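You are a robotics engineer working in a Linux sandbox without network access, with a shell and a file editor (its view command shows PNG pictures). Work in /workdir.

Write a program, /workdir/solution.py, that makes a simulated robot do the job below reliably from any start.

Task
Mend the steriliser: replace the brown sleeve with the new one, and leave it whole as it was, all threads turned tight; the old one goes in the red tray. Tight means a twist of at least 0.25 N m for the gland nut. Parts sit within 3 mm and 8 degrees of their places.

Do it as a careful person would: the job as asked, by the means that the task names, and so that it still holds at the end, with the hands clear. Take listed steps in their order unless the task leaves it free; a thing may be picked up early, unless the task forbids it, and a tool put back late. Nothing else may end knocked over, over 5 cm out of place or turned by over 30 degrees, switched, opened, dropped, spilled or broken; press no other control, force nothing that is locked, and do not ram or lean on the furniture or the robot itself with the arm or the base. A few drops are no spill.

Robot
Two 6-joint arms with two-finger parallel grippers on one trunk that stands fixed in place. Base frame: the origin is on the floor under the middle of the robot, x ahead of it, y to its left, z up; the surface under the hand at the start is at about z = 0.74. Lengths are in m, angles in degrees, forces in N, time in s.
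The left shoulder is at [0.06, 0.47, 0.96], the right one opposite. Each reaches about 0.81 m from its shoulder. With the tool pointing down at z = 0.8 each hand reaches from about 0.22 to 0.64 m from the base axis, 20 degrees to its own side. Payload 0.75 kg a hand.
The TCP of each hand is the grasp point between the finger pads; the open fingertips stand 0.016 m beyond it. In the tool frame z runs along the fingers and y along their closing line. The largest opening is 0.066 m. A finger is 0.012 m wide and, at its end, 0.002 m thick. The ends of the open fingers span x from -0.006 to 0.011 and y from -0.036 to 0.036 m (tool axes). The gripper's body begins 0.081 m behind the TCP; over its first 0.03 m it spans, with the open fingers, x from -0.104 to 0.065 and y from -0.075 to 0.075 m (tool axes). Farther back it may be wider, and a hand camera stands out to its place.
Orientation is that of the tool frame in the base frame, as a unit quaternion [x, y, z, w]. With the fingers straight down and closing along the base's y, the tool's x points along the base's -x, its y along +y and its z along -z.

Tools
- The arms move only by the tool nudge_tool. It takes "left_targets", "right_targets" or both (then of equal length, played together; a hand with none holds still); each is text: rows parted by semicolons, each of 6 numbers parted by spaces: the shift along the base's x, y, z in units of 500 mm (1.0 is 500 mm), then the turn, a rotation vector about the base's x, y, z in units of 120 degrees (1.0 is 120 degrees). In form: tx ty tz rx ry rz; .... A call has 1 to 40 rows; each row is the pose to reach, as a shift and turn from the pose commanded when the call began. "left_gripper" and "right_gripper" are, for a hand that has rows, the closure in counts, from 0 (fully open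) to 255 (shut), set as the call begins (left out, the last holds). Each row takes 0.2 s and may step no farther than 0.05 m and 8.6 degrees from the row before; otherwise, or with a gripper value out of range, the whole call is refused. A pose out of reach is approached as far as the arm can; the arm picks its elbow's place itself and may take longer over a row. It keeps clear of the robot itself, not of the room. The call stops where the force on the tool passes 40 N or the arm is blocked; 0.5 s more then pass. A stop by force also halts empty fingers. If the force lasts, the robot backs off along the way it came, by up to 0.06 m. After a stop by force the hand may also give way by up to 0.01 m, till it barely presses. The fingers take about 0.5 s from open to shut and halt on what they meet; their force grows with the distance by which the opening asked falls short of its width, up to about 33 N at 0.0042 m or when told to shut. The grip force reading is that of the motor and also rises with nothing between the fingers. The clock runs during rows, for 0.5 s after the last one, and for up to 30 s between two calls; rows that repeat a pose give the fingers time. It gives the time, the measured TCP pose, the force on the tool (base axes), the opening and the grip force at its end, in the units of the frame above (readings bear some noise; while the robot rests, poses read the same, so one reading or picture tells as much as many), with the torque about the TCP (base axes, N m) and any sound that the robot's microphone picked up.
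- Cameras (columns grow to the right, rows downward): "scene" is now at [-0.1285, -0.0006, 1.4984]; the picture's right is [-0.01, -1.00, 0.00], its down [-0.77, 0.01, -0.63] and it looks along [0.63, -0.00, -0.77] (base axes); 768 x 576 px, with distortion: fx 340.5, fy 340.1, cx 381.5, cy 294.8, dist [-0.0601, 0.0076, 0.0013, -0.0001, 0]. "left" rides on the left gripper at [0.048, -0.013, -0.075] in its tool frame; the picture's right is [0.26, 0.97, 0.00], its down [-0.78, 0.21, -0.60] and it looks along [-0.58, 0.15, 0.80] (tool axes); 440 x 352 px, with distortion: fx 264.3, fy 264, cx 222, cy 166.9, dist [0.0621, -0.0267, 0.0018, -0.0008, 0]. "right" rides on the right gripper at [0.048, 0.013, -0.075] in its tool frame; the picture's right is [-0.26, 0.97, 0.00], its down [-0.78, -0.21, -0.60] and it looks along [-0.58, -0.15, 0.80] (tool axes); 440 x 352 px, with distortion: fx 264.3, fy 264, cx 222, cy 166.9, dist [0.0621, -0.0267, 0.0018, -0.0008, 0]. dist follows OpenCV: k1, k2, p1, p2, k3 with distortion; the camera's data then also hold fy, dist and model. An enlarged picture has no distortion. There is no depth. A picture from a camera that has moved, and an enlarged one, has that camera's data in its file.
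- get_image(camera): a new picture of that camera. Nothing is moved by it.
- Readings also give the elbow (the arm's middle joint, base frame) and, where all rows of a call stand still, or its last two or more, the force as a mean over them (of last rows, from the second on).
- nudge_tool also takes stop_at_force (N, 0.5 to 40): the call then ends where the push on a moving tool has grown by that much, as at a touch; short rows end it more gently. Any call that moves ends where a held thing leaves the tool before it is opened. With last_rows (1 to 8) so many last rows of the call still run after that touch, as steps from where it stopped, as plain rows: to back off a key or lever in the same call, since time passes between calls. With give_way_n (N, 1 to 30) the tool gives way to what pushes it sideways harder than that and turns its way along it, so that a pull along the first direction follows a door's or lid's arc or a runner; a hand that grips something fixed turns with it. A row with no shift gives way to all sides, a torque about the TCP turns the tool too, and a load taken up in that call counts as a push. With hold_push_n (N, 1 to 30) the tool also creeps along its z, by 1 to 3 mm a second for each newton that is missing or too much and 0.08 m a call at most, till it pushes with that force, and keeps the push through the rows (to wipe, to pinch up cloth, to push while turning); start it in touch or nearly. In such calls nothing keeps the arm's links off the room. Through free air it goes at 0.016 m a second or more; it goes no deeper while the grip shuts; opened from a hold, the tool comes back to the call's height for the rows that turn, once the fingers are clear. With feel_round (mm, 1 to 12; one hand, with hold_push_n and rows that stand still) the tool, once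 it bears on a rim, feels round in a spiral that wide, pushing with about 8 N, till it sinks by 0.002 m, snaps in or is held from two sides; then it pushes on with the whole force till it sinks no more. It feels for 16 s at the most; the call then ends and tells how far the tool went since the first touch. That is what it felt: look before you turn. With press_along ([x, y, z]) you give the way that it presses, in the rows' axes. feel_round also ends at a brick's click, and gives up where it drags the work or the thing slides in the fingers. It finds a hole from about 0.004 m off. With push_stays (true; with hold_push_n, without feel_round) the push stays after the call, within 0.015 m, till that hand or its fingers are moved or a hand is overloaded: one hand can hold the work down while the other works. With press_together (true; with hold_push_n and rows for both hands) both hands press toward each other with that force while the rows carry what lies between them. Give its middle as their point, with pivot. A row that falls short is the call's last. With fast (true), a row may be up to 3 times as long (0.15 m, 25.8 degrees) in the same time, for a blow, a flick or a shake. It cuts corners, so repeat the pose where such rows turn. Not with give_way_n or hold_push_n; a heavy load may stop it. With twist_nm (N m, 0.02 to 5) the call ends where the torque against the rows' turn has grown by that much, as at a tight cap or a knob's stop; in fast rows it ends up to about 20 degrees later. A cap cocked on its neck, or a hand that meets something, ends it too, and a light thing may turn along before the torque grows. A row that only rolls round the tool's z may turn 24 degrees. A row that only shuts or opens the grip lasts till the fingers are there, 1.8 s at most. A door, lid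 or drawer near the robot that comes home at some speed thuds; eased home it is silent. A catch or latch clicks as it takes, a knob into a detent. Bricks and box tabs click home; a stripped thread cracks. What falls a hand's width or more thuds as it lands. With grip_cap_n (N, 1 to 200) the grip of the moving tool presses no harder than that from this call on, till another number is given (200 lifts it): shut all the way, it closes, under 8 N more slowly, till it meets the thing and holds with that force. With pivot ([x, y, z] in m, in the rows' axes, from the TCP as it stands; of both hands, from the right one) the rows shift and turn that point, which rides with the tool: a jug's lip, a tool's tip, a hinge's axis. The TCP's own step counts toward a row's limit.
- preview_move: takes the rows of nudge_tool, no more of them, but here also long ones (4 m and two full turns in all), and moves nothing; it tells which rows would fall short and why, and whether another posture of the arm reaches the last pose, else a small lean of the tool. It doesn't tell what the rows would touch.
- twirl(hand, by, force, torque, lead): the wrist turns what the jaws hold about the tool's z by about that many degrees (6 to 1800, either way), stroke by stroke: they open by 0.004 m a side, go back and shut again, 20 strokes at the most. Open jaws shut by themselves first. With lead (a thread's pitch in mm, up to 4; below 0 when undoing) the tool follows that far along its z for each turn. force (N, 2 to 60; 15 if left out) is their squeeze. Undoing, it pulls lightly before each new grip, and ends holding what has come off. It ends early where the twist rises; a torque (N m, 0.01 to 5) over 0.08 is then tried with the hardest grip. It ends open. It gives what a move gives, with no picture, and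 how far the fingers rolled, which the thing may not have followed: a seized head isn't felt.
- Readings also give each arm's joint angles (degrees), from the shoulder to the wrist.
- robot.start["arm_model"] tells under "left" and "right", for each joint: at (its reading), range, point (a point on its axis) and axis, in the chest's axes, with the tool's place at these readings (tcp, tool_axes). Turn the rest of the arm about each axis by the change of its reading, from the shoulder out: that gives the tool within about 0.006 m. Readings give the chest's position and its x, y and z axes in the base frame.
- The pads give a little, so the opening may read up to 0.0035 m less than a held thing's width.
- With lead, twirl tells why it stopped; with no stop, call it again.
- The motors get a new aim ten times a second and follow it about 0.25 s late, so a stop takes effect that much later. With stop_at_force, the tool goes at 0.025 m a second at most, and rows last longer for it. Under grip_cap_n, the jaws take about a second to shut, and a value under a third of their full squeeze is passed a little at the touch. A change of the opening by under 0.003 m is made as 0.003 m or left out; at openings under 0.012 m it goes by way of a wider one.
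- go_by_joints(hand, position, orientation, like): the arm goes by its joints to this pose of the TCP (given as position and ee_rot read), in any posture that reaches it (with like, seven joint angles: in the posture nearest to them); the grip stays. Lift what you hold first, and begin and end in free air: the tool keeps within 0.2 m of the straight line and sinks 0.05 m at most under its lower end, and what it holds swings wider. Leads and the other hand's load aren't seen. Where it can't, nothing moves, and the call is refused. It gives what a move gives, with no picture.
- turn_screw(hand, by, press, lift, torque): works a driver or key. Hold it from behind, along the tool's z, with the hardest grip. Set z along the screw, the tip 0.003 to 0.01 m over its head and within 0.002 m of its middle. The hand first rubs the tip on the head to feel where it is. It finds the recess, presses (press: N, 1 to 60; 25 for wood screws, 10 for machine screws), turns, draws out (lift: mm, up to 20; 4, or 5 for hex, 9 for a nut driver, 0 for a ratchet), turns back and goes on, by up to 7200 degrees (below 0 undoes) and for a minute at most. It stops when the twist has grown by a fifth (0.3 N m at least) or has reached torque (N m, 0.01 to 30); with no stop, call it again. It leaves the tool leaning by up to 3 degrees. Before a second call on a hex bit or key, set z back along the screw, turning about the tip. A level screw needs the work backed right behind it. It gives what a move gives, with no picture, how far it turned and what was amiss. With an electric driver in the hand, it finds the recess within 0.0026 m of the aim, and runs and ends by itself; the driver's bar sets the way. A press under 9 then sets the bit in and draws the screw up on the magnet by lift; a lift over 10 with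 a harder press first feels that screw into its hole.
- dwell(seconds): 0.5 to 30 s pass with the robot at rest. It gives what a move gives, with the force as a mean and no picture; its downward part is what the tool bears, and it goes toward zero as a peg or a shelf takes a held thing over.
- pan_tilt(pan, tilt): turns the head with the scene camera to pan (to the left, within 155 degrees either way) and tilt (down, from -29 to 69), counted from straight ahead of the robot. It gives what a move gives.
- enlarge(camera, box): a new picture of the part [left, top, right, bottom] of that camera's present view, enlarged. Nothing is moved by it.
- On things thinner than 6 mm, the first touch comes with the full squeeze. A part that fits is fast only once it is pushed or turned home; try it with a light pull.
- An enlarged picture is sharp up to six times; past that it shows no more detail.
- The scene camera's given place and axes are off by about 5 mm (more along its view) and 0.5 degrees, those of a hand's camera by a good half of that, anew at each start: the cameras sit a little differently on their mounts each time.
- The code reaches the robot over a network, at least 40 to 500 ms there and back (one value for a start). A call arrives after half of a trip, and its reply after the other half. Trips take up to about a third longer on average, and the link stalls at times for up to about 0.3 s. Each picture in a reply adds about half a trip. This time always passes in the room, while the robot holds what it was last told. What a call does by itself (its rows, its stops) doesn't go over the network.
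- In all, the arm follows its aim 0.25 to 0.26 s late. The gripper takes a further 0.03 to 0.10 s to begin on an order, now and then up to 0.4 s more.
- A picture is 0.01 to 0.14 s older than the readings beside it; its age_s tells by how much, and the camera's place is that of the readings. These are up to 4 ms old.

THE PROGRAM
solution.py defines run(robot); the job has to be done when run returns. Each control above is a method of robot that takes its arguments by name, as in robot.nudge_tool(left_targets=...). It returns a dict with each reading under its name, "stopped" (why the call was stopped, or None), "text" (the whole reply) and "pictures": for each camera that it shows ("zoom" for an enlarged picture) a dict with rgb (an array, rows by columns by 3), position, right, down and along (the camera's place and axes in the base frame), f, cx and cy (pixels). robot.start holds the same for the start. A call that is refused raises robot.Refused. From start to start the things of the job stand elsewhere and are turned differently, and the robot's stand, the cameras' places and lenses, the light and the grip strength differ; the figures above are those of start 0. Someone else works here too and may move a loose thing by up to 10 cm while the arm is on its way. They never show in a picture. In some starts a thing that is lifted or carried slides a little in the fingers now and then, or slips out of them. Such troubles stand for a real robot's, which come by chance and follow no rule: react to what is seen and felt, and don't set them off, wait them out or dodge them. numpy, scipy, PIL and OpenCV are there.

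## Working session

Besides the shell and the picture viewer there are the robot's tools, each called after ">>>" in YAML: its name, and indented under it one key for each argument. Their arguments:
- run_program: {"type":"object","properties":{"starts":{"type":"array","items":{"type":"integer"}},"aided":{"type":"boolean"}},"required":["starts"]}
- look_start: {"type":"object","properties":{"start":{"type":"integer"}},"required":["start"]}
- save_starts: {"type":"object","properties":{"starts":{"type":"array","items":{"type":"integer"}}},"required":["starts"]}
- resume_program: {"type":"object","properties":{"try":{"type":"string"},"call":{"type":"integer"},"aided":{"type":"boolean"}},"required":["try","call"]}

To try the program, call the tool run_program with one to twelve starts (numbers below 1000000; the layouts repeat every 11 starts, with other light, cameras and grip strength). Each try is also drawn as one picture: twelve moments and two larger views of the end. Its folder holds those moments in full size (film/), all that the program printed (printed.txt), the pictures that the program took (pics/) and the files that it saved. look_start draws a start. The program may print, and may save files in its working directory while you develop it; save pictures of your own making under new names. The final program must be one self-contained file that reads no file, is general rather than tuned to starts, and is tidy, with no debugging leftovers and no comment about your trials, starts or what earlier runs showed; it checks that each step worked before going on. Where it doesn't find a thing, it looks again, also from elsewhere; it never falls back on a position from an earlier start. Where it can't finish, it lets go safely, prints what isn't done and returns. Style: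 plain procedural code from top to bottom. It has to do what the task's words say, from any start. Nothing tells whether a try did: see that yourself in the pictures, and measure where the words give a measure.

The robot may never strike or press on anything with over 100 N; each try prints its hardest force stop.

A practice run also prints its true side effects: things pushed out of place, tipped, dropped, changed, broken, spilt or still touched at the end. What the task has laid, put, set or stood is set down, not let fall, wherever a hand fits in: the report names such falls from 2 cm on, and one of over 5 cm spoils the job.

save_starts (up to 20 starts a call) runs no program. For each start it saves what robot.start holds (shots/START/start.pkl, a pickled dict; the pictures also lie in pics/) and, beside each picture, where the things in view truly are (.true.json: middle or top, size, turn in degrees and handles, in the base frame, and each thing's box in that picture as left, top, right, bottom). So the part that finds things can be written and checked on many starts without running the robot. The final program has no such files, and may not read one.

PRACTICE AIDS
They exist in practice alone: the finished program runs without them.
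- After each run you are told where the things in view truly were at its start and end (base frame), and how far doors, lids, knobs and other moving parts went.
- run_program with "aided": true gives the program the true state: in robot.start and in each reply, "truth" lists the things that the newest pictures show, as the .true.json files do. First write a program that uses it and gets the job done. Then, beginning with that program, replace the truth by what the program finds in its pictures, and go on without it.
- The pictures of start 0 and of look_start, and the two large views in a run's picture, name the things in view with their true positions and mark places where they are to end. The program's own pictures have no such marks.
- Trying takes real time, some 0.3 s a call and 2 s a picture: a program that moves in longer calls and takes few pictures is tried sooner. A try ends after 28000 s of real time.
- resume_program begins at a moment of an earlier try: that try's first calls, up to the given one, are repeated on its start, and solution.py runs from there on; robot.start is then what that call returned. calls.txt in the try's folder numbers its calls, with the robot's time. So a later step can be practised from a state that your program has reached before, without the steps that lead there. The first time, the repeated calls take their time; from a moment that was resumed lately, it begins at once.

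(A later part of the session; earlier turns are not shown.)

>>> run_program:
  starts: [11,12,13,14,15,16,17,18,19,20,21]
  aided: true

```text
start 11: the program ran to its end; ended at 113 s after 47 calls; force stops 0; side effects: none; picture: runs/027_start11/film.png
truly, at the start (base frame, m): new sleeve middle [0.421, 0.11, 0.823], turned -56.0 degrees; gland nut middle [0.436, -0.04, 0.9], turned -90.0 degrees; lamp cover middle [0.436, -0.04, 0.921], turned -90.0 degrees; scrap top [0.406, -0.235, 0.754], turned -90.0 degrees; red tray middle [0.406, -0.235, 0.765], turned -90.0 degrees; lamp chamber middle [0.436, -0.04, 0.822], turned -90.0 degrees; blue water sample middle [0.396, -0.395, 0.754], turned -178.0 degrees; beige work board middle [0.391, -0.04, 0.775], turned -90.0 degrees; brown sample box left front ear middle [0.309, -0.482, 0.741], turned to -0.0 degrees (shut 90.0, open 0.0); brown sample box left side middle [0.399, -0.482, 0.741], turned to 0.0 degrees (shut 90.0, open 0.0); brown sample box left back ear middle [0.487, -0.482, 0.741], turned to 0.0 degrees (shut 90.0, open 0.0); steriliser leaflet middle [0.696, -0.099, 0.873], turned -86.0 degrees
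truly, at the end (base frame, m): new sleeve middle [0.421, 0.11, 0.823], turned -56.0 degrees; gland nut middle [0.436, -0.04, 0.9], turned -90.0 degrees; lamp cover middle [0.436, -0.04, 0.921], turned -90.0 degrees; scrap top [0.406, -0.235, 0.754], turned -90.0 degrees; brown sample box left front ear middle [0.309, -0.482, 0.741], turned to -0.0 degrees (shut 90.0, open 0.0); blue water sample middle [0.396, -0.395, 0.754], turned -178.0 degrees; brown sample box left side middle [0.399, -0.482, 0.741], turned to 0.0 degrees (shut 90.0, open 0.0); brown sample box inner wall middle [0.262, -0.585, 0.741], turned to 0.0 degrees (shut 90.0, open 0.0); brown sample box wall top middle [0.286, -0.585, 0.741], turned to -0.0 degrees (shut 90.0, open 0.0); brown sample box front wall middle [0.311, -0.585, 0.741], turned to -0.0 degrees (shut 90.0, open 0.0); brown sample box middle [0.399, -0.585, 0.741], turned -90.0 degrees; red tray middle [0.406, -0.235, 0.765], turned -90.0 degrees; brown sample box left back ear middle [0.487, -0.482, 0.741], turned to 0.0 degrees (shut 90.0, open 0.0)
truly, parts that move: brown sample box left front ear turns from 90 (shut) to 0 (open) degrees: -0 at the start, -0 to -0 on the way, -0 at the end; brown sample box left side turns from 90 (shut) to 0 (open) degrees: 0 at the start, 0 to 0 on the way, 0 at the end; brown sample box left back ear turns from 90 (shut) to 0 (open) degrees: 0 at the start, 0 to 0 on the way, 0 at the end; brown sample box inner wall turns from 90 (shut) to 0 (open) degrees: 0 at the start, 0 to 0 on the way, 0 at the end; brown sample box wall top turns from 90 (shut) to 0 (open) degrees: -0 at the start, -0 to -0 on the way, -0 at the end; brown sample box front wall turns from 90 (shut) to 0 (open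) degrees: -0 at the start, -0 to -0 on the way, -0 at the end; brown sample box right front ear turns from 90 (shut) to 0 (open) degrees: -0 at the start, -0 to -0 on the way, -0 at the end; brown sample box back wall turns from 90 (shut) to 0 (open) degrees: -0 at the start, -0 to -0 on the way, -0 at the end

start 12: the program ran to its end; ended at 109 s after 47 calls; force stops 0; side effects: none; picture: runs/027_start12/film.png
truly, at the start (base frame, m): new sleeve middle [0.548, 0.157, 0.794], turned 67.0 degrees; gland nut middle [0.386, 0.11, 0.9], turned -90.0 degrees; lamp cover middle [0.386, 0.11, 0.921], turned -90.0 degrees; scrap top [0.356, -0.085, 0.754], turned -90.0 degrees; red tray middle [0.356, -0.085, 0.765], turned -90.0 degrees; lamp chamber middle [0.386, 0.11, 0.822], turned -90.0 degrees; beige work board middle [0.341, 0.11, 0.775], turned -90.0 degrees; blue water sample middle [0.346, -0.245, 0.754], turned -178.0 degrees; steriliser leaflet middle [0.664, 0.082, 0.873], turned -82.0 degrees; brown sample box left front ear middle [0.259, -0.332, 0.741], turned to -0.0 degrees (shut 90.0, open 0.0); brown sample box left side middle [0.349, -0.332, 0.741], turned to 0.0 degrees (shut 90.0, open 0.0)
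truly, at the end (base frame, m): new sleeve middle [0.548, 0.157, 0.794], turned 67.0 degrees; gland nut middle [0.386, 0.11, 0.9], turned -90.0 degrees; lamp cover middle [0.386, 0.11, 0.921], turned -90.0 degrees; scrap top [0.356, -0.085, 0.754], turned -90.0 degrees; brown sample box front wall middle [0.261, -0.435, 0.741], turned to -0.0 degrees (shut 90.0, open 0.0); brown sample box wall top middle [0.236, -0.435, 0.741], turned to -0.0 degrees (shut 90.0, open 0.0); brown sample box inner wall middle [0.212, -0.435, 0.741], turned to 0.0 degrees (shut 90.0, open 0.0); brown sample box middle [0.349, -0.435, 0.741], turned -90.0 degrees; brown sample box right front ear middle [0.259, -0.538, 0.741], turned to -0.0 degrees (shut 90.0, open 0.0); brown sample box left front ear middle [0.259, -0.332, 0.741], turned to -0.0 degrees (shut 90.0, open 0.0); brown sample box right side middle [0.349, -0.538, 0.741], turned to 0.0 degrees (shut 90.0, open 0.0); brown sample box left side middle [0.349, -0.332, 0.741], turned to 0.0 degrees (shut 90.0, open 0.0); red water sample middle [0.286, -0.635, 0.754], turned 174.0 degrees; brown sample box back wall middle [0.438, -0.435, 0.741], turned to -0.0 degrees (shut 90.0, open 0.0); brown sample box right back ear middle [0.437, -0.538, 0.741], turned to 0.0 degrees (shut 90.0, open 0.0); blue water sample middle [0.346, -0.245, 0.754], turned -178.0 degrees
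truly, parts that move: brown sample box left front ear turns from 90 (shut) to 0 (open) degrees: -0 at the start, -0 to -0 on the way, -0 at the end; brown sample box left side turns from 90 (shut) to 0 (open) degrees: 0 at the start, 0 to 0 on the way, 0 at the end; brown sample box front wall turns from 90 (shut) to 0 (open) degrees: -0 at the start, -0 to -0 on the way, -0 at the end; brown sample box wall top turns from 90 (shut) to 0 (open) degrees: -0 at the start, -0 to -0 on the way, -0 at the end; brown sample box inner wall turns from 90 (shut) to 0 (open) degrees: 0 at the start, 0 to 0 on the way, 0 at the end; brown sample box right front ear turns from 90 (shut) to 0 (open) degrees: -0 at the start, -0 to -0 on the way, -0 at the end; brown sample box right side turns from 90 (shut) to 0 (open) degrees: 0 at the start, 0 to 0 on the way, 0 at the end; brown sample box back wall turns from 90 (shut) to 0 (open) degrees: -0 at the start, -0 to -0 on the way, -0 at the end

start 13: the program ran to its end; ended at 108 s after 47 calls; force stops 0; side effects: none; picture: runs/027_start13/film.png
truly, at the start (base frame, m): new sleeve middle [0.538, 0.267, 0.823], turned 131.0 degrees; gland nut middle [0.436, 0.16, 0.9], turned -90.0 degrees; lamp cover middle [0.436, 0.16, 0.921], turned -90.0 degrees; scrap top [0.406, -0.035, 0.754], turned -90.0 degrees; red tray middle [0.406, -0.035, 0.765], turned -90.0 degrees; lamp chamber middle [0.436, 0.16, 0.822], turned -90.0 degrees; blue water sample middle [0.396, -0.195, 0.754], turned -178.0 degrees; beige work board middle [0.391, 0.16, 0.775], turned -90.0 degrees; brown sample box left front ear middle [0.309, -0.282, 0.741], turned to -0.0 degrees (shut 90.0, open 0.0); brown sample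 box left side middle [0.399, -0.282, 0.741], turned to 0.0 degrees (shut 90.0, open 0.0); brown sample box left back ear middle [0.487, -0.282, 0.741], turned to 0.0 degrees (shut 90.0, open 0.0)
truly, at the end (base frame, m): new sleeve middle [0.538, 0.267, 0.823], turned 131.0 degrees; gland nut middle [0.436, 0.16, 0.9], turned -90.0 degrees; lamp cover middle [0.436, 0.16, 0.921], turned -90.0 degrees; scrap top [0.406, -0.035, 0.754], turned -90.0 degrees; brown sample box inner wall middle [0.262, -0.385, 0.741], turned to 0.0 degrees (shut 90.0, open 0.0); brown sample box wall top middle [0.286, -0.385, 0.741], turned to -0.0 degrees (shut 90.0, open 0.0); brown sample box right front ear middle [0.309, -0.488, 0.741], turned to -0.0 degrees (shut 90.0, open 0.0); brown sample box front wall middle [0.311, -0.385, 0.741], turned to -0.0 degrees (shut 90.0, open 0.0); red water sample middle [0.336, -0.585, 0.754], turned 174.0 degrees; brown sample box right side middle [0.399, -0.488, 0.741], turned to 0.0 degrees (shut 90.0, open 0.0); brown sample box middle [0.399, -0.385, 0.741], turned -90.0 degrees; brown sample box left front ear middle [0.309, -0.282, 0.741], turned to -0.0 degrees (shut 90.0, open 0.0); brown sample box left side middle [0.399, -0.282, 0.741], turned to 0.0 degrees (shut 90.0, open 0.0); brown sample box right back ear middle [0.487, -0.488, 0.741], turned to 0.0 degrees (shut 90.0, open 0.0); brown sample box back wall middle [0.488, -0.385, 0.741], turned to -0.0 degrees (shut 90.0, open 0.0); green water sample middle [0.466, -0.585, 0.754], turned -175.0 degrees
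truly, parts that move: brown sample box left front ear turns from 90 (shut) to 0 (open) degrees: -0 at the start, -0 to -0 on the way, -0 at the end; brown sample box left side turns from 90 (shut) to 0 (open) degrees: 0 at the start, 0 to 0 on the way, 0 at the end; brown sample box left back ear turns from 90 (shut) to 0 (open) degrees: 0 at the start, 0 to 0 on the way, 0 at the end; brown sample box inner wall turns from 90 (shut) to 0 (open) degrees: 0 at the start, 0 to 0 on the way, 0 at the end; brown sample box right front ear turns from 90 (shut) to 0 (open) degrees: -0 at the start, -0 to -0 on the way, -0 at the end; brown sample box wall top turns from 90 (shut) to 0 (open) degrees: -0 at the start, -0 to -0 on the way, -0 at the end; brown sample box front wall turns from 90 (shut) to 0 (open) degrees: -0 at the start, -0 to -0 on the way, -0 at the end; brown sample box right side turns from 90 (shut) to 0 (open) degrees: 0 at the start, 0 to 0 on the way, 0 at the end

start 14: the program ran to its end; ended at 109 s after 47 calls; force stops 0; side effects: none; picture: runs/027_start14/film.png
truly, at the start (base frame, m): new sleeve middle [0.406, 0.173, 0.823], turned 124.0 degrees; gland nut middle [0.436, 0.06, 0.9], turned -90.0 degrees; lamp cover middle [0.436, 0.06, 0.921], turned -90.0 degrees; scrap top [0.406, -0.135, 0.754], turned -90.0 degrees; lamp chamber middle [0.436, 0.06, 0.822], turned -90.0 degrees; red tray middle [0.406, -0.135, 0.765], turned -90.0 degrees; beige work board middle [0.391, 0.06, 0.775], turned -90.0 degrees; blue water sample middle [0.396, -0.295, 0.754], turned -178.0 degrees
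truly, at the end (base frame, m): new sleeve middle [0.406, 0.173, 0.823], turned 124.0 degrees; gland nut middle [0.436, 0.06, 0.9], turned -90.0 degrees; lamp cover middle [0.436, 0.06, 0.921], turned -90.0 degrees; scrap top [0.406, -0.135, 0.754], turned -90.0 degrees; brown sample box inner wall middle [0.262, -0.485, 0.741], turned to 0.0 degrees (shut 90.0, open 0.0); brown sample box wall top middle [0.286, -0.485, 0.741], turned to -0.0 degrees (shut 90.0, open 0.0); brown sample box front wall middle [0.311, -0.485, 0.741], turned to -0.0 degrees (shut 90.0, open 0.0); brown sample box left front ear middle [0.309, -0.382, 0.741], turned to -0.0 degrees (shut 90.0, open 0.0); brown sample box middle [0.399, -0.485, 0.741], turned -90.0 degrees; brown sample box left side middle [0.399, -0.382, 0.741], turned to 0.0 degrees (shut 90.0, open 0.0); brown sample box right front ear middle [0.309, -0.588, 0.741], turned to -0.0 degrees (shut 90.0, open 0.0); blue water sample middle [0.396, -0.295, 0.754], turned -178.0 degrees; brown sample box right side middle [0.399, -0.588, 0.741], turned to 0.0 degrees (shut 90.0, open 0.0); brown sample box back wall middle [0.488, -0.485, 0.741], turned to -0.0 degrees (shut 90.0, open 0.0); brown sample box left back ear middle [0.487, -0.382, 0.741], turned to 0.0 degrees (shut 90.0, open 0.0); red water sample middle [0.336, -0.685, 0.754], turned 174.0 degrees
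truly, parts that move: brown sample box inner wall turns from 90 (shut) to 0 (open) degrees: 0 at the start, 0 to 0 on the way, 0 at the end; brown sample box wall top turns from 90 (shut) to 0 (open) degrees: -0 at the start, -0 to -0 on the way, -0 at the end; brown sample box front wall turns from 90 (shut) to 0 (open) degrees: -0 at the start, -0 to -0 on the way, -0 at the end; brown sample box left front ear turns from 90 (shut) to 0 (open) degrees: -0 at the start, -0 to -0 on the way, -0 at the end; brown sample box left side turns from 90 (shut) to 0 (open) degrees: 0 at the start, 0 to 0 on the way, 0 at the end; brown sample box right front ear turns from 90 (shut) to 0 (open) degrees: -0 at the start, -0 to -0 on the way, -0 at the end; brown sample box right side turns from 90 (shut) to 0 (open) degrees: 0 at the start, 0 to 0 on the way, 0 at the end; brown sample box back wall turns from 90 (shut) to 0 (open) degrees: -0 at the start, -0 to -0 on the way, -0 at the end

start 15: the program ran to its end; ended at 113 s after 47 calls; force stops 0; side effects: none; picture: runs/027_start15/film.png
truly, at the start (base frame, m): new sleeve middle [0.412, 0.214, 0.823], turned -66.0 degrees; gland nut middle [0.436, 0.06, 0.9], turned -90.0 degrees; lamp cover middle [0.436, 0.06, 0.921], turned -90.0 degrees; scrap top [0.406, -0.135, 0.754], turned -90.0 degrees; lamp chamber middle [0.436, 0.06, 0.822], turned -90.0 degrees; red tray middle [0.406, -0.135, 0.765], turned -90.0 degrees; beige work board middle [0.391, 0.06, 0.775], turned -90.0 degrees; blue water sample middle [0.397, -0.295, 0.754], turned -178.0 degrees
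truly, at the end (base frame, m): new sleeve middle [0.412, 0.214, 0.823], turned -66.0 degrees; gland nut middle [0.436, 0.06, 0.9], turned -90.0 degrees; lamp cover middle [0.436, 0.06, 0.921], turned -90.0 degrees; scrap top [0.406, -0.135, 0.754], turned -90.0 degrees; brown sample box inner wall middle [0.262, -0.485, 0.741], turned to 0.0 degrees (shut 90.0, open 0.0); brown sample box wall top middle [0.286, -0.485, 0.741], turned to -0.0 degrees (shut 90.0, open 0.0); brown sample box front wall middle [0.311, -0.485, 0.741], turned to -0.0 degrees (shut 90.0, open 0.0); brown sample box left front ear middle [0.309, -0.382, 0.741], turned to -0.0 degrees (shut 90.0, open 0.0); brown sample box middle [0.399, -0.485, 0.741], turned -90.0 degrees; brown sample box left side middle [0.399, -0.382, 0.741], turned to 0.0 degrees (shut 90.0, open 0.0); brown sample box right front ear middle [0.309, -0.588, 0.741], turned to -0.0 degrees (shut 90.0, open 0.0); blue water sample middle [0.397, -0.295, 0.754], turned -178.0 degrees; brown sample box right side middle [0.4, -0.588, 0.741], turned to 0.0 degrees (shut 90.0, open 0.0); brown sample box back wall middle [0.488, -0.485, 0.741], turned to -0.0 degrees (shut 90.0, open 0.0); brown sample box left back ear middle [0.487, -0.382, 0.741], turned to 0.0 degrees (shut 90.0, open 0.0); red water sample middle [0.337, -0.685, 0.754], turned 174.0 degrees
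truly, parts that move: brown sample box inner wall turns from 90 (shut) to 0 (open) degrees: 0 at the start, 0 to 0 on the way, 0 at the end; brown sample box wall top turns from 90 (shut) to 0 (open) degrees: -0 at the start, -0 to -0 on the way, -0 at the end; brown sample box front wall turns from 90 (shut) to 0 (open) degrees: -0 at the start, -0 to -0 on the way, -0 at the end; brown sample box left front ear turns from 90 (shut) to 0 (open) degrees: -0 at the start, -0 to -0 on the way, -0 at the end; brown sample box left side turns from 90 (shut) to 0 (open) degrees: 0 at the start, 0 to 0 on the way, 0 at the end; brown sample box right front ear turns from 90 (shut) to 0 (open) degrees: -0 at the start, -0 to -0 on the way, -0 at the end; brown sample box right side turns from 90 (shut) to 0 (open) degrees: 0 at the start, 0 to 0 on the way, 0 at the end; brown sample box back wall turns from 90 (shut) to 0 (open) degrees: -0 at the start, -0 to -0 on the way, -0 at the end

start 16: the program ran to its end; ended at 115 s after 47 calls; force stops 0; side effects: none; picture: runs/027_start16/film.png
truly, at the start (base frame, m): new sleeve middle [0.385, 0.185, 0.823], turned 47.0 degrees; gland nut middle [0.386, 0.01, 0.9], turned -90.0 degrees; lamp cover middle [0.386, 0.01, 0.921], turned -90.0 degrees; scrap top [0.356, -0.185, 0.754], turned -90.0 degrees; lamp chamber middle [0.386, 0.01, 0.822], turned -90.0 degrees; red tray middle [0.356, -0.185, 0.765], turned -90.0 degrees; beige work board middle [0.341, 0.01, 0.775], turned -90.0 degrees; blue water sample middle [0.346, -0.345, 0.754], turned -178.0 degrees; steriliser leaflet middle [0.641, 0.011, 0.873], turned -82.0 degrees
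truly, at the end (base frame, m): new sleeve middle [0.385, 0.185, 0.823], turned 47.0 degrees; gland nut middle [0.386, 0.01, 0.9], turned -90.0 degrees; lamp cover middle [0.386, 0.01, 0.921], turned -90.0 degrees; scrap top [0.356, -0.185, 0.754], turned -90.0 degrees; brown sample box left front ear middle [0.259, -0.432, 0.741], turned to -0.0 degrees (shut 90.0, open 0.0); brown sample box front wall middle [0.261, -0.535, 0.741], turned to -0.0 degrees (shut 90.0, open 0.0); brown sample box wall top middle [0.236, -0.535, 0.741], turned to -0.0 degrees (shut 90.0, open 0.0); brown sample box left side middle [0.349, -0.432, 0.741], turned to 0.0 degrees (shut 90.0, open 0.0); brown sample box inner wall middle [0.212, -0.535, 0.741], turned to 0.0 degrees (shut 90.0, open 0.0); blue water sample middle [0.346, -0.345, 0.754], turned -178.0 degrees; brown sample box middle [0.349, -0.535, 0.741], turned -90.0 degrees; brown sample box left back ear middle [0.437, -0.432, 0.741], turned to 0.0 degrees (shut 90.0, open 0.0); brown sample box right front ear middle [0.259, -0.638, 0.741], turned to -0.0 degrees (shut 90.0, open 0.0); brown sample box back wall middle [0.438, -0.535, 0.741], turned to -0.0 degrees (shut 90.0, open 0.0); brown sample box right side middle [0.349, -0.638, 0.741], turned to 0.0 degrees (shut 90.0, open 0.0)
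truly, parts that move: brown sample box left front ear turns from 90 (shut) to 0 (open) degrees: -0 at the start, -0 to -0 on the way, -0 at the end; brown sample box left side turns from 90 (shut) to 0 (open) degrees: 0 at the start, 0 to 0 on the way, 0 at the end; brown sample box front wall turns from 90 (shut) to 0 (open) degrees: -0 at the start, -0 to -0 on the way, -0 at the end; brown sample box wall top turns from 90 (shut) to 0 (open) degrees: -0 at the start, -0 to -0 on the way, -0 at the end; brown sample box inner wall turns from 90 (shut) to 0 (open) degrees: 0 at the start, 0 to 0 on the way, 0 at the end; brown sample box left back ear turns from 90 (shut) to 0 (open) degrees: 0 at the start, 0 to 0 on the way, 0 at the end; brown sample box back wall turns from 90 (shut) to 0 (open) degrees: -0 at the start, -0 to -0 on the way, -0 at the end; brown sample box right front ear turns from 90 (shut) to 0 (open) degrees: -0 at the start, -0 to -0 on the way, -0 at the end

start 17: the program ran to its end; ended at 115 s after 47 calls; force stops 0; side effects: none; picture: runs/027_start17/film.png
truly, at the start (base frame, m): new sleeve middle [0.528, 0.211, 0.823], turned -168.0 degrees; gland nut middle [0.486, 0.11, 0.9], turned -90.0 degrees; lamp cover middle [0.486, 0.11, 0.921], turned -90.0 degrees; scrap top [0.456, -0.085, 0.754], turned -90.0 degrees; lamp chamber middle [0.486, 0.11, 0.822], turned -90.0 degrees; red tray middle [0.456, -0.085, 0.765], turned -90.0 degrees; beige work board middle [0.441, 0.11, 0.775], turned -90.0 degrees; blue water sample middle [0.446, -0.245, 0.754], turned -178.0 degrees; brown sample box left front ear middle [0.359, -0.332, 0.741], turned to -0.0 degrees (shut 90.0, open 0.0)
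truly, at the end (base frame, m): new sleeve middle [0.528, 0.211, 0.823], turned -168.0 degrees; gland nut middle [0.486, 0.11, 0.9], turned -90.0 degrees; lamp cover middle [0.486, 0.11, 0.921], turned -90.0 degrees; scrap top [0.456, -0.085, 0.754], turned -90.0 degrees; brown sample box inner wall middle [0.312, -0.435, 0.741], turned to 0.0 degrees (shut 90.0, open 0.0); brown sample box wall top middle [0.336, -0.435, 0.741], turned to -0.0 degrees (shut 90.0, open 0.0); brown sample box front wall middle [0.361, -0.435, 0.741], turned to -0.0 degrees (shut 90.0, open 0.0); brown sample box right front ear middle [0.359, -0.538, 0.741], turned to -0.0 degrees (shut 90.0, open 0.0); brown sample box left front ear middle [0.359, -0.332, 0.741], turned to -0.0 degrees (shut 90.0, open 0.0); brown sample box middle [0.449, -0.435, 0.741], turned -90.0 degrees; brown sample box right side middle [0.449, -0.538, 0.741], turned to 0.0 degrees (shut 90.0, open 0.0); brown sample box left side middle [0.449, -0.332, 0.741], turned to 0.0 degrees (shut 90.0, open 0.0); red water sample middle [0.386, -0.635, 0.754], turned 174.0 degrees; blue water sample middle [0.446, -0.245, 0.754], turned -178.0 degrees
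truly, parts that move: brown sample box left front ear turns from 90 (shut) to 0 (open) degrees: -0 at the start, -0 to -0 on the way, -0 at the end; brown sample box inner wall turns from 90 (shut) to 0 (open) degrees: 0 at the start, 0 to 0 on the way, 0 at the end; brown sample box wall top turns from 90 (shut) to 0 (open) degrees: -0 at the start, -0 to -0 on the way, -0 at the end; brown sample box front wall turns from 90 (shut) to 0 (open) degrees: -0 at the start, -0 to -0 on the way, -0 at the end; brown sample box right front ear turns from 90 (shut) to 0 (open) degrees: -0 at the start, -0 to -0 on the way, -0 at the end; brown sample box right side turns from 90 (shut) to 0 (open) degrees: 0 at the start, 0 to 0 on the way, 0 at the end; brown sample box left side turns from 90 (shut) to 0 (open) degrees: 0 at the start, 0 to 0 on the way, 0 at the end; brown sample box back wall turns from 90 (shut) to 0 (open) degrees: -0 at the start, -0 to -0 on the way, -0 at the end

start 18: the program ran to its end; ended at 106 s after 47 calls; force stops 0; side effects: none; picture: runs/027_start18/film.png
truly, at the start (base frame, m): new sleeve middle [0.536, 0.099, 0.823], turned -94.0 degrees; gland nut middle [0.436, 0.11, 0.9], turned -90.0 degrees; lamp cover middle [0.436, 0.11, 0.921], turned -90.0 degrees; scrap top [0.406, -0.085, 0.754], turned -90.0 degrees; red tray middle [0.406, -0.085, 0.765], turned -90.0 degrees; lamp chamber middle [0.436, 0.11, 0.822], turned -90.0 degrees; blue water sample middle [0.397, -0.245, 0.754], turned -178.0 degrees; steriliser leaflet middle [0.684, 0.183, 0.873], turned -89.0 degrees; beige work board middle [0.391, 0.11, 0.775], turned -90.0 degrees; brown sample box left front ear middle [0.309,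 -0.332, 0.741], turned to -0.0 degrees (shut 90.0, open 0.0); brown sample box left side middle [0.399, -0.332, 0.741], turned to 0.0 degrees (shut 90.0, open 0.0)
truly, at the end (base frame, m): new sleeve middle [0.536, 0.099, 0.823], turned -94.0 degrees; gland nut middle [0.436, 0.11, 0.9], turned -90.0 degrees; lamp cover middle [0.436, 0.11, 0.921], turned -90.0 degrees; scrap top [0.406, -0.085, 0.754], turned -90.0 degrees; brown sample box wall top middle [0.286, -0.435, 0.741], turned to -0.0 degrees (shut 90.0, open 0.0); brown sample box inner wall middle [0.262, -0.435, 0.741], turned to 0.0 degrees (shut 90.0, open 0.0); brown sample box front wall middle [0.311, -0.435, 0.741], turned to -0.0 degrees (shut 90.0, open 0.0); brown sample box right front ear middle [0.309, -0.538, 0.741], turned to -0.0 degrees (shut 90.0, open 0.0); brown sample box left front ear middle [0.309, -0.332, 0.741], turned to -0.0 degrees (shut 90.0, open 0.0); brown sample box middle [0.399, -0.435, 0.741], turned -90.0 degrees; brown sample box right side middle [0.4, -0.538, 0.741], turned to 0.0 degrees (shut 90.0, open 0.0); brown sample box left side middle [0.399, -0.332, 0.741], turned to 0.0 degrees (shut 90.0, open 0.0); red water sample middle [0.337, -0.635, 0.754], turned 174.0 degrees; blue water sample middle [0.397, -0.245, 0.754], turned -178.0 degrees; brown sample box back wall middle [0.488, -0.435, 0.741], turned to -0.0 degrees (shut 90.0, open 0.0); brown sample box right back ear middle [0.487, -0.538, 0.741], turned to 0.0 degrees (shut 90.0, open 0.0)
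truly, parts that move: brown sample box left front ear turns from 90 (shut) to 0 (open) degrees: -0 at the start, -0 to -0 on the way, -0 at the end; brown sample box left side turns from 90 (shut) to 0 (open) degrees: 0 at the start, 0 to 0 on the way, 0 at the end; brown sample box inner wall turns from 90 (shut) to 0 (open) degrees: 0 at the start, 0 to 0 on the way, 0 at the end; brown sample box wall top turns from 90 (shut) to 0 (open) degrees: -0 at the start, -0 to -0 on the way, -0 at the end; brown sample box front wall turns from 90 (shut) to 0 (open) degrees: -0 at the start, -0 to -0 on the way, -0 at the end; brown sample box right front ear turns from 90 (shut) to 0 (open) degrees: -0 at the start, -0 to -0 on the way, -0 at the end; brown sample box right side turns from 90 (shut) to 0 (open) degrees: 0 at the start, 0 to 0 on the way, 0 at the end; brown sample box back wall turns from 90 (shut) to 0 (open) degrees: -0 at the start, -0 to -0 on the way, -0 at the end

start 19: the program ran to its end; ended at 116 s after 47 calls; force stops 0; side effects: none; picture: runs/027_start19/film.png
truly, at the start (base frame, m): new sleeve middle [0.453, 0.202, 0.823], turned -141.0 degrees; gland nut middle [0.436, -0.04, 0.9], turned -90.0 degrees; lamp cover middle [0.436, -0.04, 0.921], turned -90.0 degrees; scrap top [0.406, -0.235, 0.754], turned -90.0 degrees; red tray middle [0.406, -0.235, 0.765], turned -90.0 degrees; lamp chamber middle [0.436, -0.04, 0.822], turned -90.0 degrees; beige work board middle [0.391, -0.04, 0.775], turned -90.0 degrees; blue water sample middle [0.397, -0.395, 0.754], turned -178.0 degrees; brown sample box left side middle [0.399, -0.482, 0.741], turned to 0.0 degrees (shut 90.0, open 0.0); brown sample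 box left front ear middle [0.309, -0.482, 0.741], turned to -0.0 degrees (shut 90.0, open 0.0); brown sample box left back ear middle [0.487, -0.482, 0.741], turned to 0.0 degrees (shut 90.0, open 0.0)
truly, at the end (base frame, m): new sleeve middle [0.453, 0.202, 0.823], turned -141.0 degrees; gland nut middle [0.436, -0.04, 0.9], turned -90.0 degrees; lamp cover middle [0.436, -0.04, 0.921], turned -90.0 degrees; scrap top [0.406, -0.235, 0.754], turned -90.0 degrees; brown sample box left front ear middle [0.309, -0.482, 0.741], turned to -0.0 degrees (shut 90.0, open 0.0); blue water sample middle [0.397, -0.395, 0.754], turned -178.0 degrees; brown sample box left side middle [0.399, -0.482, 0.741], turned to 0.0 degrees (shut 90.0, open 0.0); brown sample box inner wall middle [0.262, -0.585, 0.741], turned to 0.0 degrees (shut 90.0, open 0.0); brown sample box wall top middle [0.286, -0.585, 0.741], turned to -0.0 degrees (shut 90.0, open 0.0); brown sample box front wall middle [0.311, -0.585, 0.741], turned to -0.0 degrees (shut 90.0, open 0.0); brown sample box middle [0.4, -0.585, 0.741], turned -90.0 degrees; red tray middle [0.406, -0.235, 0.765], turned -90.0 degrees; brown sample box left back ear middle [0.487, -0.482, 0.741], turned to 0.0 degrees (shut 90.0, open 0.0); brown sample box right front ear middle [0.309, -0.688, 0.741], turned to -0.0 degrees (shut 90.0, open 0.0)
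truly, parts that move: brown sample box left side turns from 90 (shut) to 0 (open) degrees: 0 at the start, 0 to 0 on the way, 0 at the end; brown sample box left front ear turns from 90 (shut) to 0 (open) degrees: -0 at the start, -0 to -0 on the way, -0 at the end; brown sample box left back ear turns from 90 (shut) to 0 (open) degrees: 0 at the start, 0 to 0 on the way, 0 at the end; brown sample box inner wall turns from 90 (shut) to 0 (open) degrees: 0 at the start, 0 to 0 on the way, 0 at the end; brown sample box wall top turns from 90 (shut) to 0 (open) degrees: -0 at the start, -0 to -0 on the way, -0 at the end; brown sample box front wall turns from 90 (shut) to 0 (open) degrees: -0 at the start, -0 to -0 on the way, -0 at the end; brown sample box right front ear turns from 90 (shut) to 0 (open) degrees: -0 at the start, -0 to -0 on the way, -0 at the end; brown sample box back wall turns from 90 (shut) to 0 (open) degrees: -0 at the start, -0 to -0 on the way, -0 at the end

start 20: the program ran to its end; ended at 109 s after 47 calls; force stops 0; side effects: none; picture: runs/027_start20/film.png
truly, at the start (base frame, m): new sleeve middle [0.3, -0.035, 0.823], turned -90.0 degrees; gland nut middle [0.386, 0.01, 0.9], turned -90.0 degrees; lamp cover middle [0.386, 0.01, 0.921], turned -90.0 degrees; scrap top [0.356, -0.185, 0.754], turned -90.0 degrees; red tray middle [0.356, -0.185, 0.765], turned -90.0 degrees; lamp chamber middle [0.386, 0.01, 0.822], turned -90.0 degrees; beige work board middle [0.341, 0.01, 0.775], turned -90.0 degrees; blue water sample middle [0.346, -0.345, 0.754], turned -178.0 degrees; brown sample box left side middle [0.349, -0.432, 0.741], turned to 0.0 degrees (shut 90.0, open 0.0); brown sample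 box left front ear middle [0.259, -0.432, 0.741], turned to -0.0 degrees (shut 90.0, open 0.0); steriliser leaflet middle [0.641, 0.082, 0.873], turned -100.0 degrees; brown sample box left back ear middle [0.437, -0.432, 0.741], turned to 0.0 degrees (shut 90.0, open 0.0)
truly, at the end (base frame, m): new sleeve middle [0.3, -0.035, 0.823], turned -90.0 degrees; gland nut middle [0.386, 0.01, 0.9], turned -90.0 degrees; lamp cover middle [0.386, 0.01, 0.921], turned -90.0 degrees; scrap top [0.356, -0.185, 0.754], turned -90.0 degrees; brown sample box left front ear middle [0.259, -0.432, 0.741], turned to -0.0 degrees (shut 90.0, open 0.0); blue water sample middle [0.346, -0.345, 0.754], turned -178.0 degrees; brown sample box left side middle [0.349, -0.432, 0.741], turned to 0.0 degrees (shut 90.0, open 0.0); brown sample box front wall middle [0.261, -0.535, 0.741], turned to -0.0 degrees (shut 90.0, open 0.0); brown sample box wall top middle [0.236, -0.535, 0.741], turned to -0.0 degrees (shut 90.0, open 0.0); brown sample box inner wall middle [0.212, -0.535, 0.741], turned to 0.0 degrees (shut 90.0, open 0.0); brown sample box middle [0.349, -0.535, 0.741], turned -90.0 degrees; brown sample box left back ear middle [0.437, -0.432, 0.741], turned to 0.0 degrees (shut 90.0, open 0.0); brown sample box back wall middle [0.438, -0.535, 0.741], turned to -0.0 degrees (shut 90.0, open 0.0); brown sample box right front ear middle [0.259, -0.638, 0.741], turned to -0.0 degrees (shut 90.0, open 0.0); brown sample box right side middle [0.349, -0.638, 0.741], turned to 0.0 degrees (shut 90.0, open 0.0); red tray middle [0.356, -0.185, 0.765], turned -90.0 degrees
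truly, parts that move: brown sample box left side turns from 90 (shut) to 0 (open) degrees: 0 at the start, 0 to 0 on the way, 0 at the end; brown sample box left front ear turns from 90 (shut) to 0 (open) degrees: -0 at the start, -0 to -0 on the way, -0 at the end; brown sample box left back ear turns from 90 (shut) to 0 (open) degrees: 0 at the start, 0 to 0 on the way, 0 at the end; brown sample box front wall turns from 90 (shut) to 0 (open) degrees: -0 at the start, -0 to -0 on the way, -0 at the end; brown sample box wall top turns from 90 (shut) to 0 (open) degrees: -0 at the start, -0 to -0 on the way, -0 at the end; brown sample box inner wall turns from 90 (shut) to 0 (open) degrees: 0 at the start, 0 to 0 on the way, 0 at the end; brown sample box back wall turns from 90 (shut) to 0 (open) degrees: -0 at the start, -0 to -0 on the way, -0 at the end; brown sample box right front ear turns from 90 (shut) to 0 (open) degrees: -0 at the start, -0 to -0 on the way, -0 at the end

start 21: the program ran to its end; ended at 110 s after 47 calls; force stops 0; side effects: none; picture: runs/027_start21/film.png
truly, at the start (base frame, m): new sleeve middle [0.339, 0.062, 0.823], turned 97.0 degrees; gland nut middle [0.436, 0.06, 0.9], turned -90.0 degrees; lamp cover middle [0.436, 0.06, 0.921], turned -90.0 degrees; scrap top [0.406, -0.135, 0.754], turned -90.0 degrees; red tray middle [0.406, -0.135, 0.765], turned -90.0 degrees; lamp chamber middle [0.436, 0.06, 0.822], turned -90.0 degrees; beige work board middle [0.391, 0.06, 0.775], turned -90.0 degrees; blue water sample middle [0.397, -0.295, 0.754], turned -178.0 degrees; brown sample box left front ear middle [0.309, -0.382, 0.741], turned to -0.0 degrees (shut 90.0, open 0.0); brown sample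 box left side middle [0.399, -0.382, 0.741], turned to 0.0 degrees (shut 90.0, open 0.0)
truly, at the end (base frame, m): new sleeve middle [0.339, 0.062, 0.823], turned 97.0 degrees; gland nut middle [0.436, 0.06, 0.9], turned -90.0 degrees; lamp cover middle [0.436, 0.06, 0.921], turned -90.0 degrees; scrap top [0.406, -0.135, 0.754], turned -90.0 degrees; brown sample box inner wall middle [0.262, -0.485, 0.741], turned to 0.0 degrees (shut 90.0, open 0.0); brown sample box wall top middle [0.286, -0.485, 0.741], turned to -0.0 degrees (shut 90.0, open 0.0); brown sample box front wall middle [0.311, -0.485, 0.741], turned to -0.0 degrees (shut 90.0, open 0.0); brown sample box left front ear middle [0.309, -0.382, 0.741], turned to -0.0 degrees (shut 90.0, open 0.0); brown sample box middle [0.399, -0.485, 0.741], turned -90.0 degrees; brown sample box left side middle [0.399, -0.382, 0.741], turned to 0.0 degrees (shut 90.0, open 0.0); brown sample box right front ear middle [0.309, -0.588, 0.741], turned to -0.0 degrees (shut 90.0, open 0.0); blue water sample middle [0.397, -0.295, 0.754], turned -178.0 degrees; brown sample box right side middle [0.4, -0.588, 0.741], turned to 0.0 degrees (shut 90.0, open 0.0); brown sample box back wall middle [0.488, -0.485, 0.741], turned to -0.0 degrees (shut 90.0, open 0.0); brown sample box left back ear middle [0.487, -0.382, 0.741], turned to 0.0 degrees (shut 90.0, open 0.0); red water sample middle [0.337, -0.685, 0.754], turned 174.0 degrees
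truly, parts that move: brown sample box left front ear turns from 90 (shut) to 0 (open) degrees: -0 at the start, -0 to -0 on the way, -0 at the end; brown sample box left side turns from 90 (shut) to 0 (open) degrees: 0 at the start, 0 to 0 on the way, 0 at the end; brown sample box inner wall turns from 90 (shut) to 0 (open) degrees: 0 at the start, 0 to 0 on the way, 0 at the end; brown sample box wall top turns from 90 (shut) to 0 (open) degrees: -0 at the start, -0 to -0 on the way, -0 at the end; brown sample box front wall turns from 90 (shut) to 0 (open) degrees: -0 at the start, -0 to -0 on the way, -0 at the end; brown sample box right front ear turns from 90 (shut) to 0 (open) degrees: -0 at the start, -0 to -0 on the way, -0 at the end; brown sample box right side turns from 90 (shut) to 0 (open) degrees: 0 at the start, 0 to 0 on the way, 0 at the end; brown sample box back wall turns from 90 (shut) to 0 (open) degrees: -0 at the start, -0 to -0 on the way, -0 at the end
```

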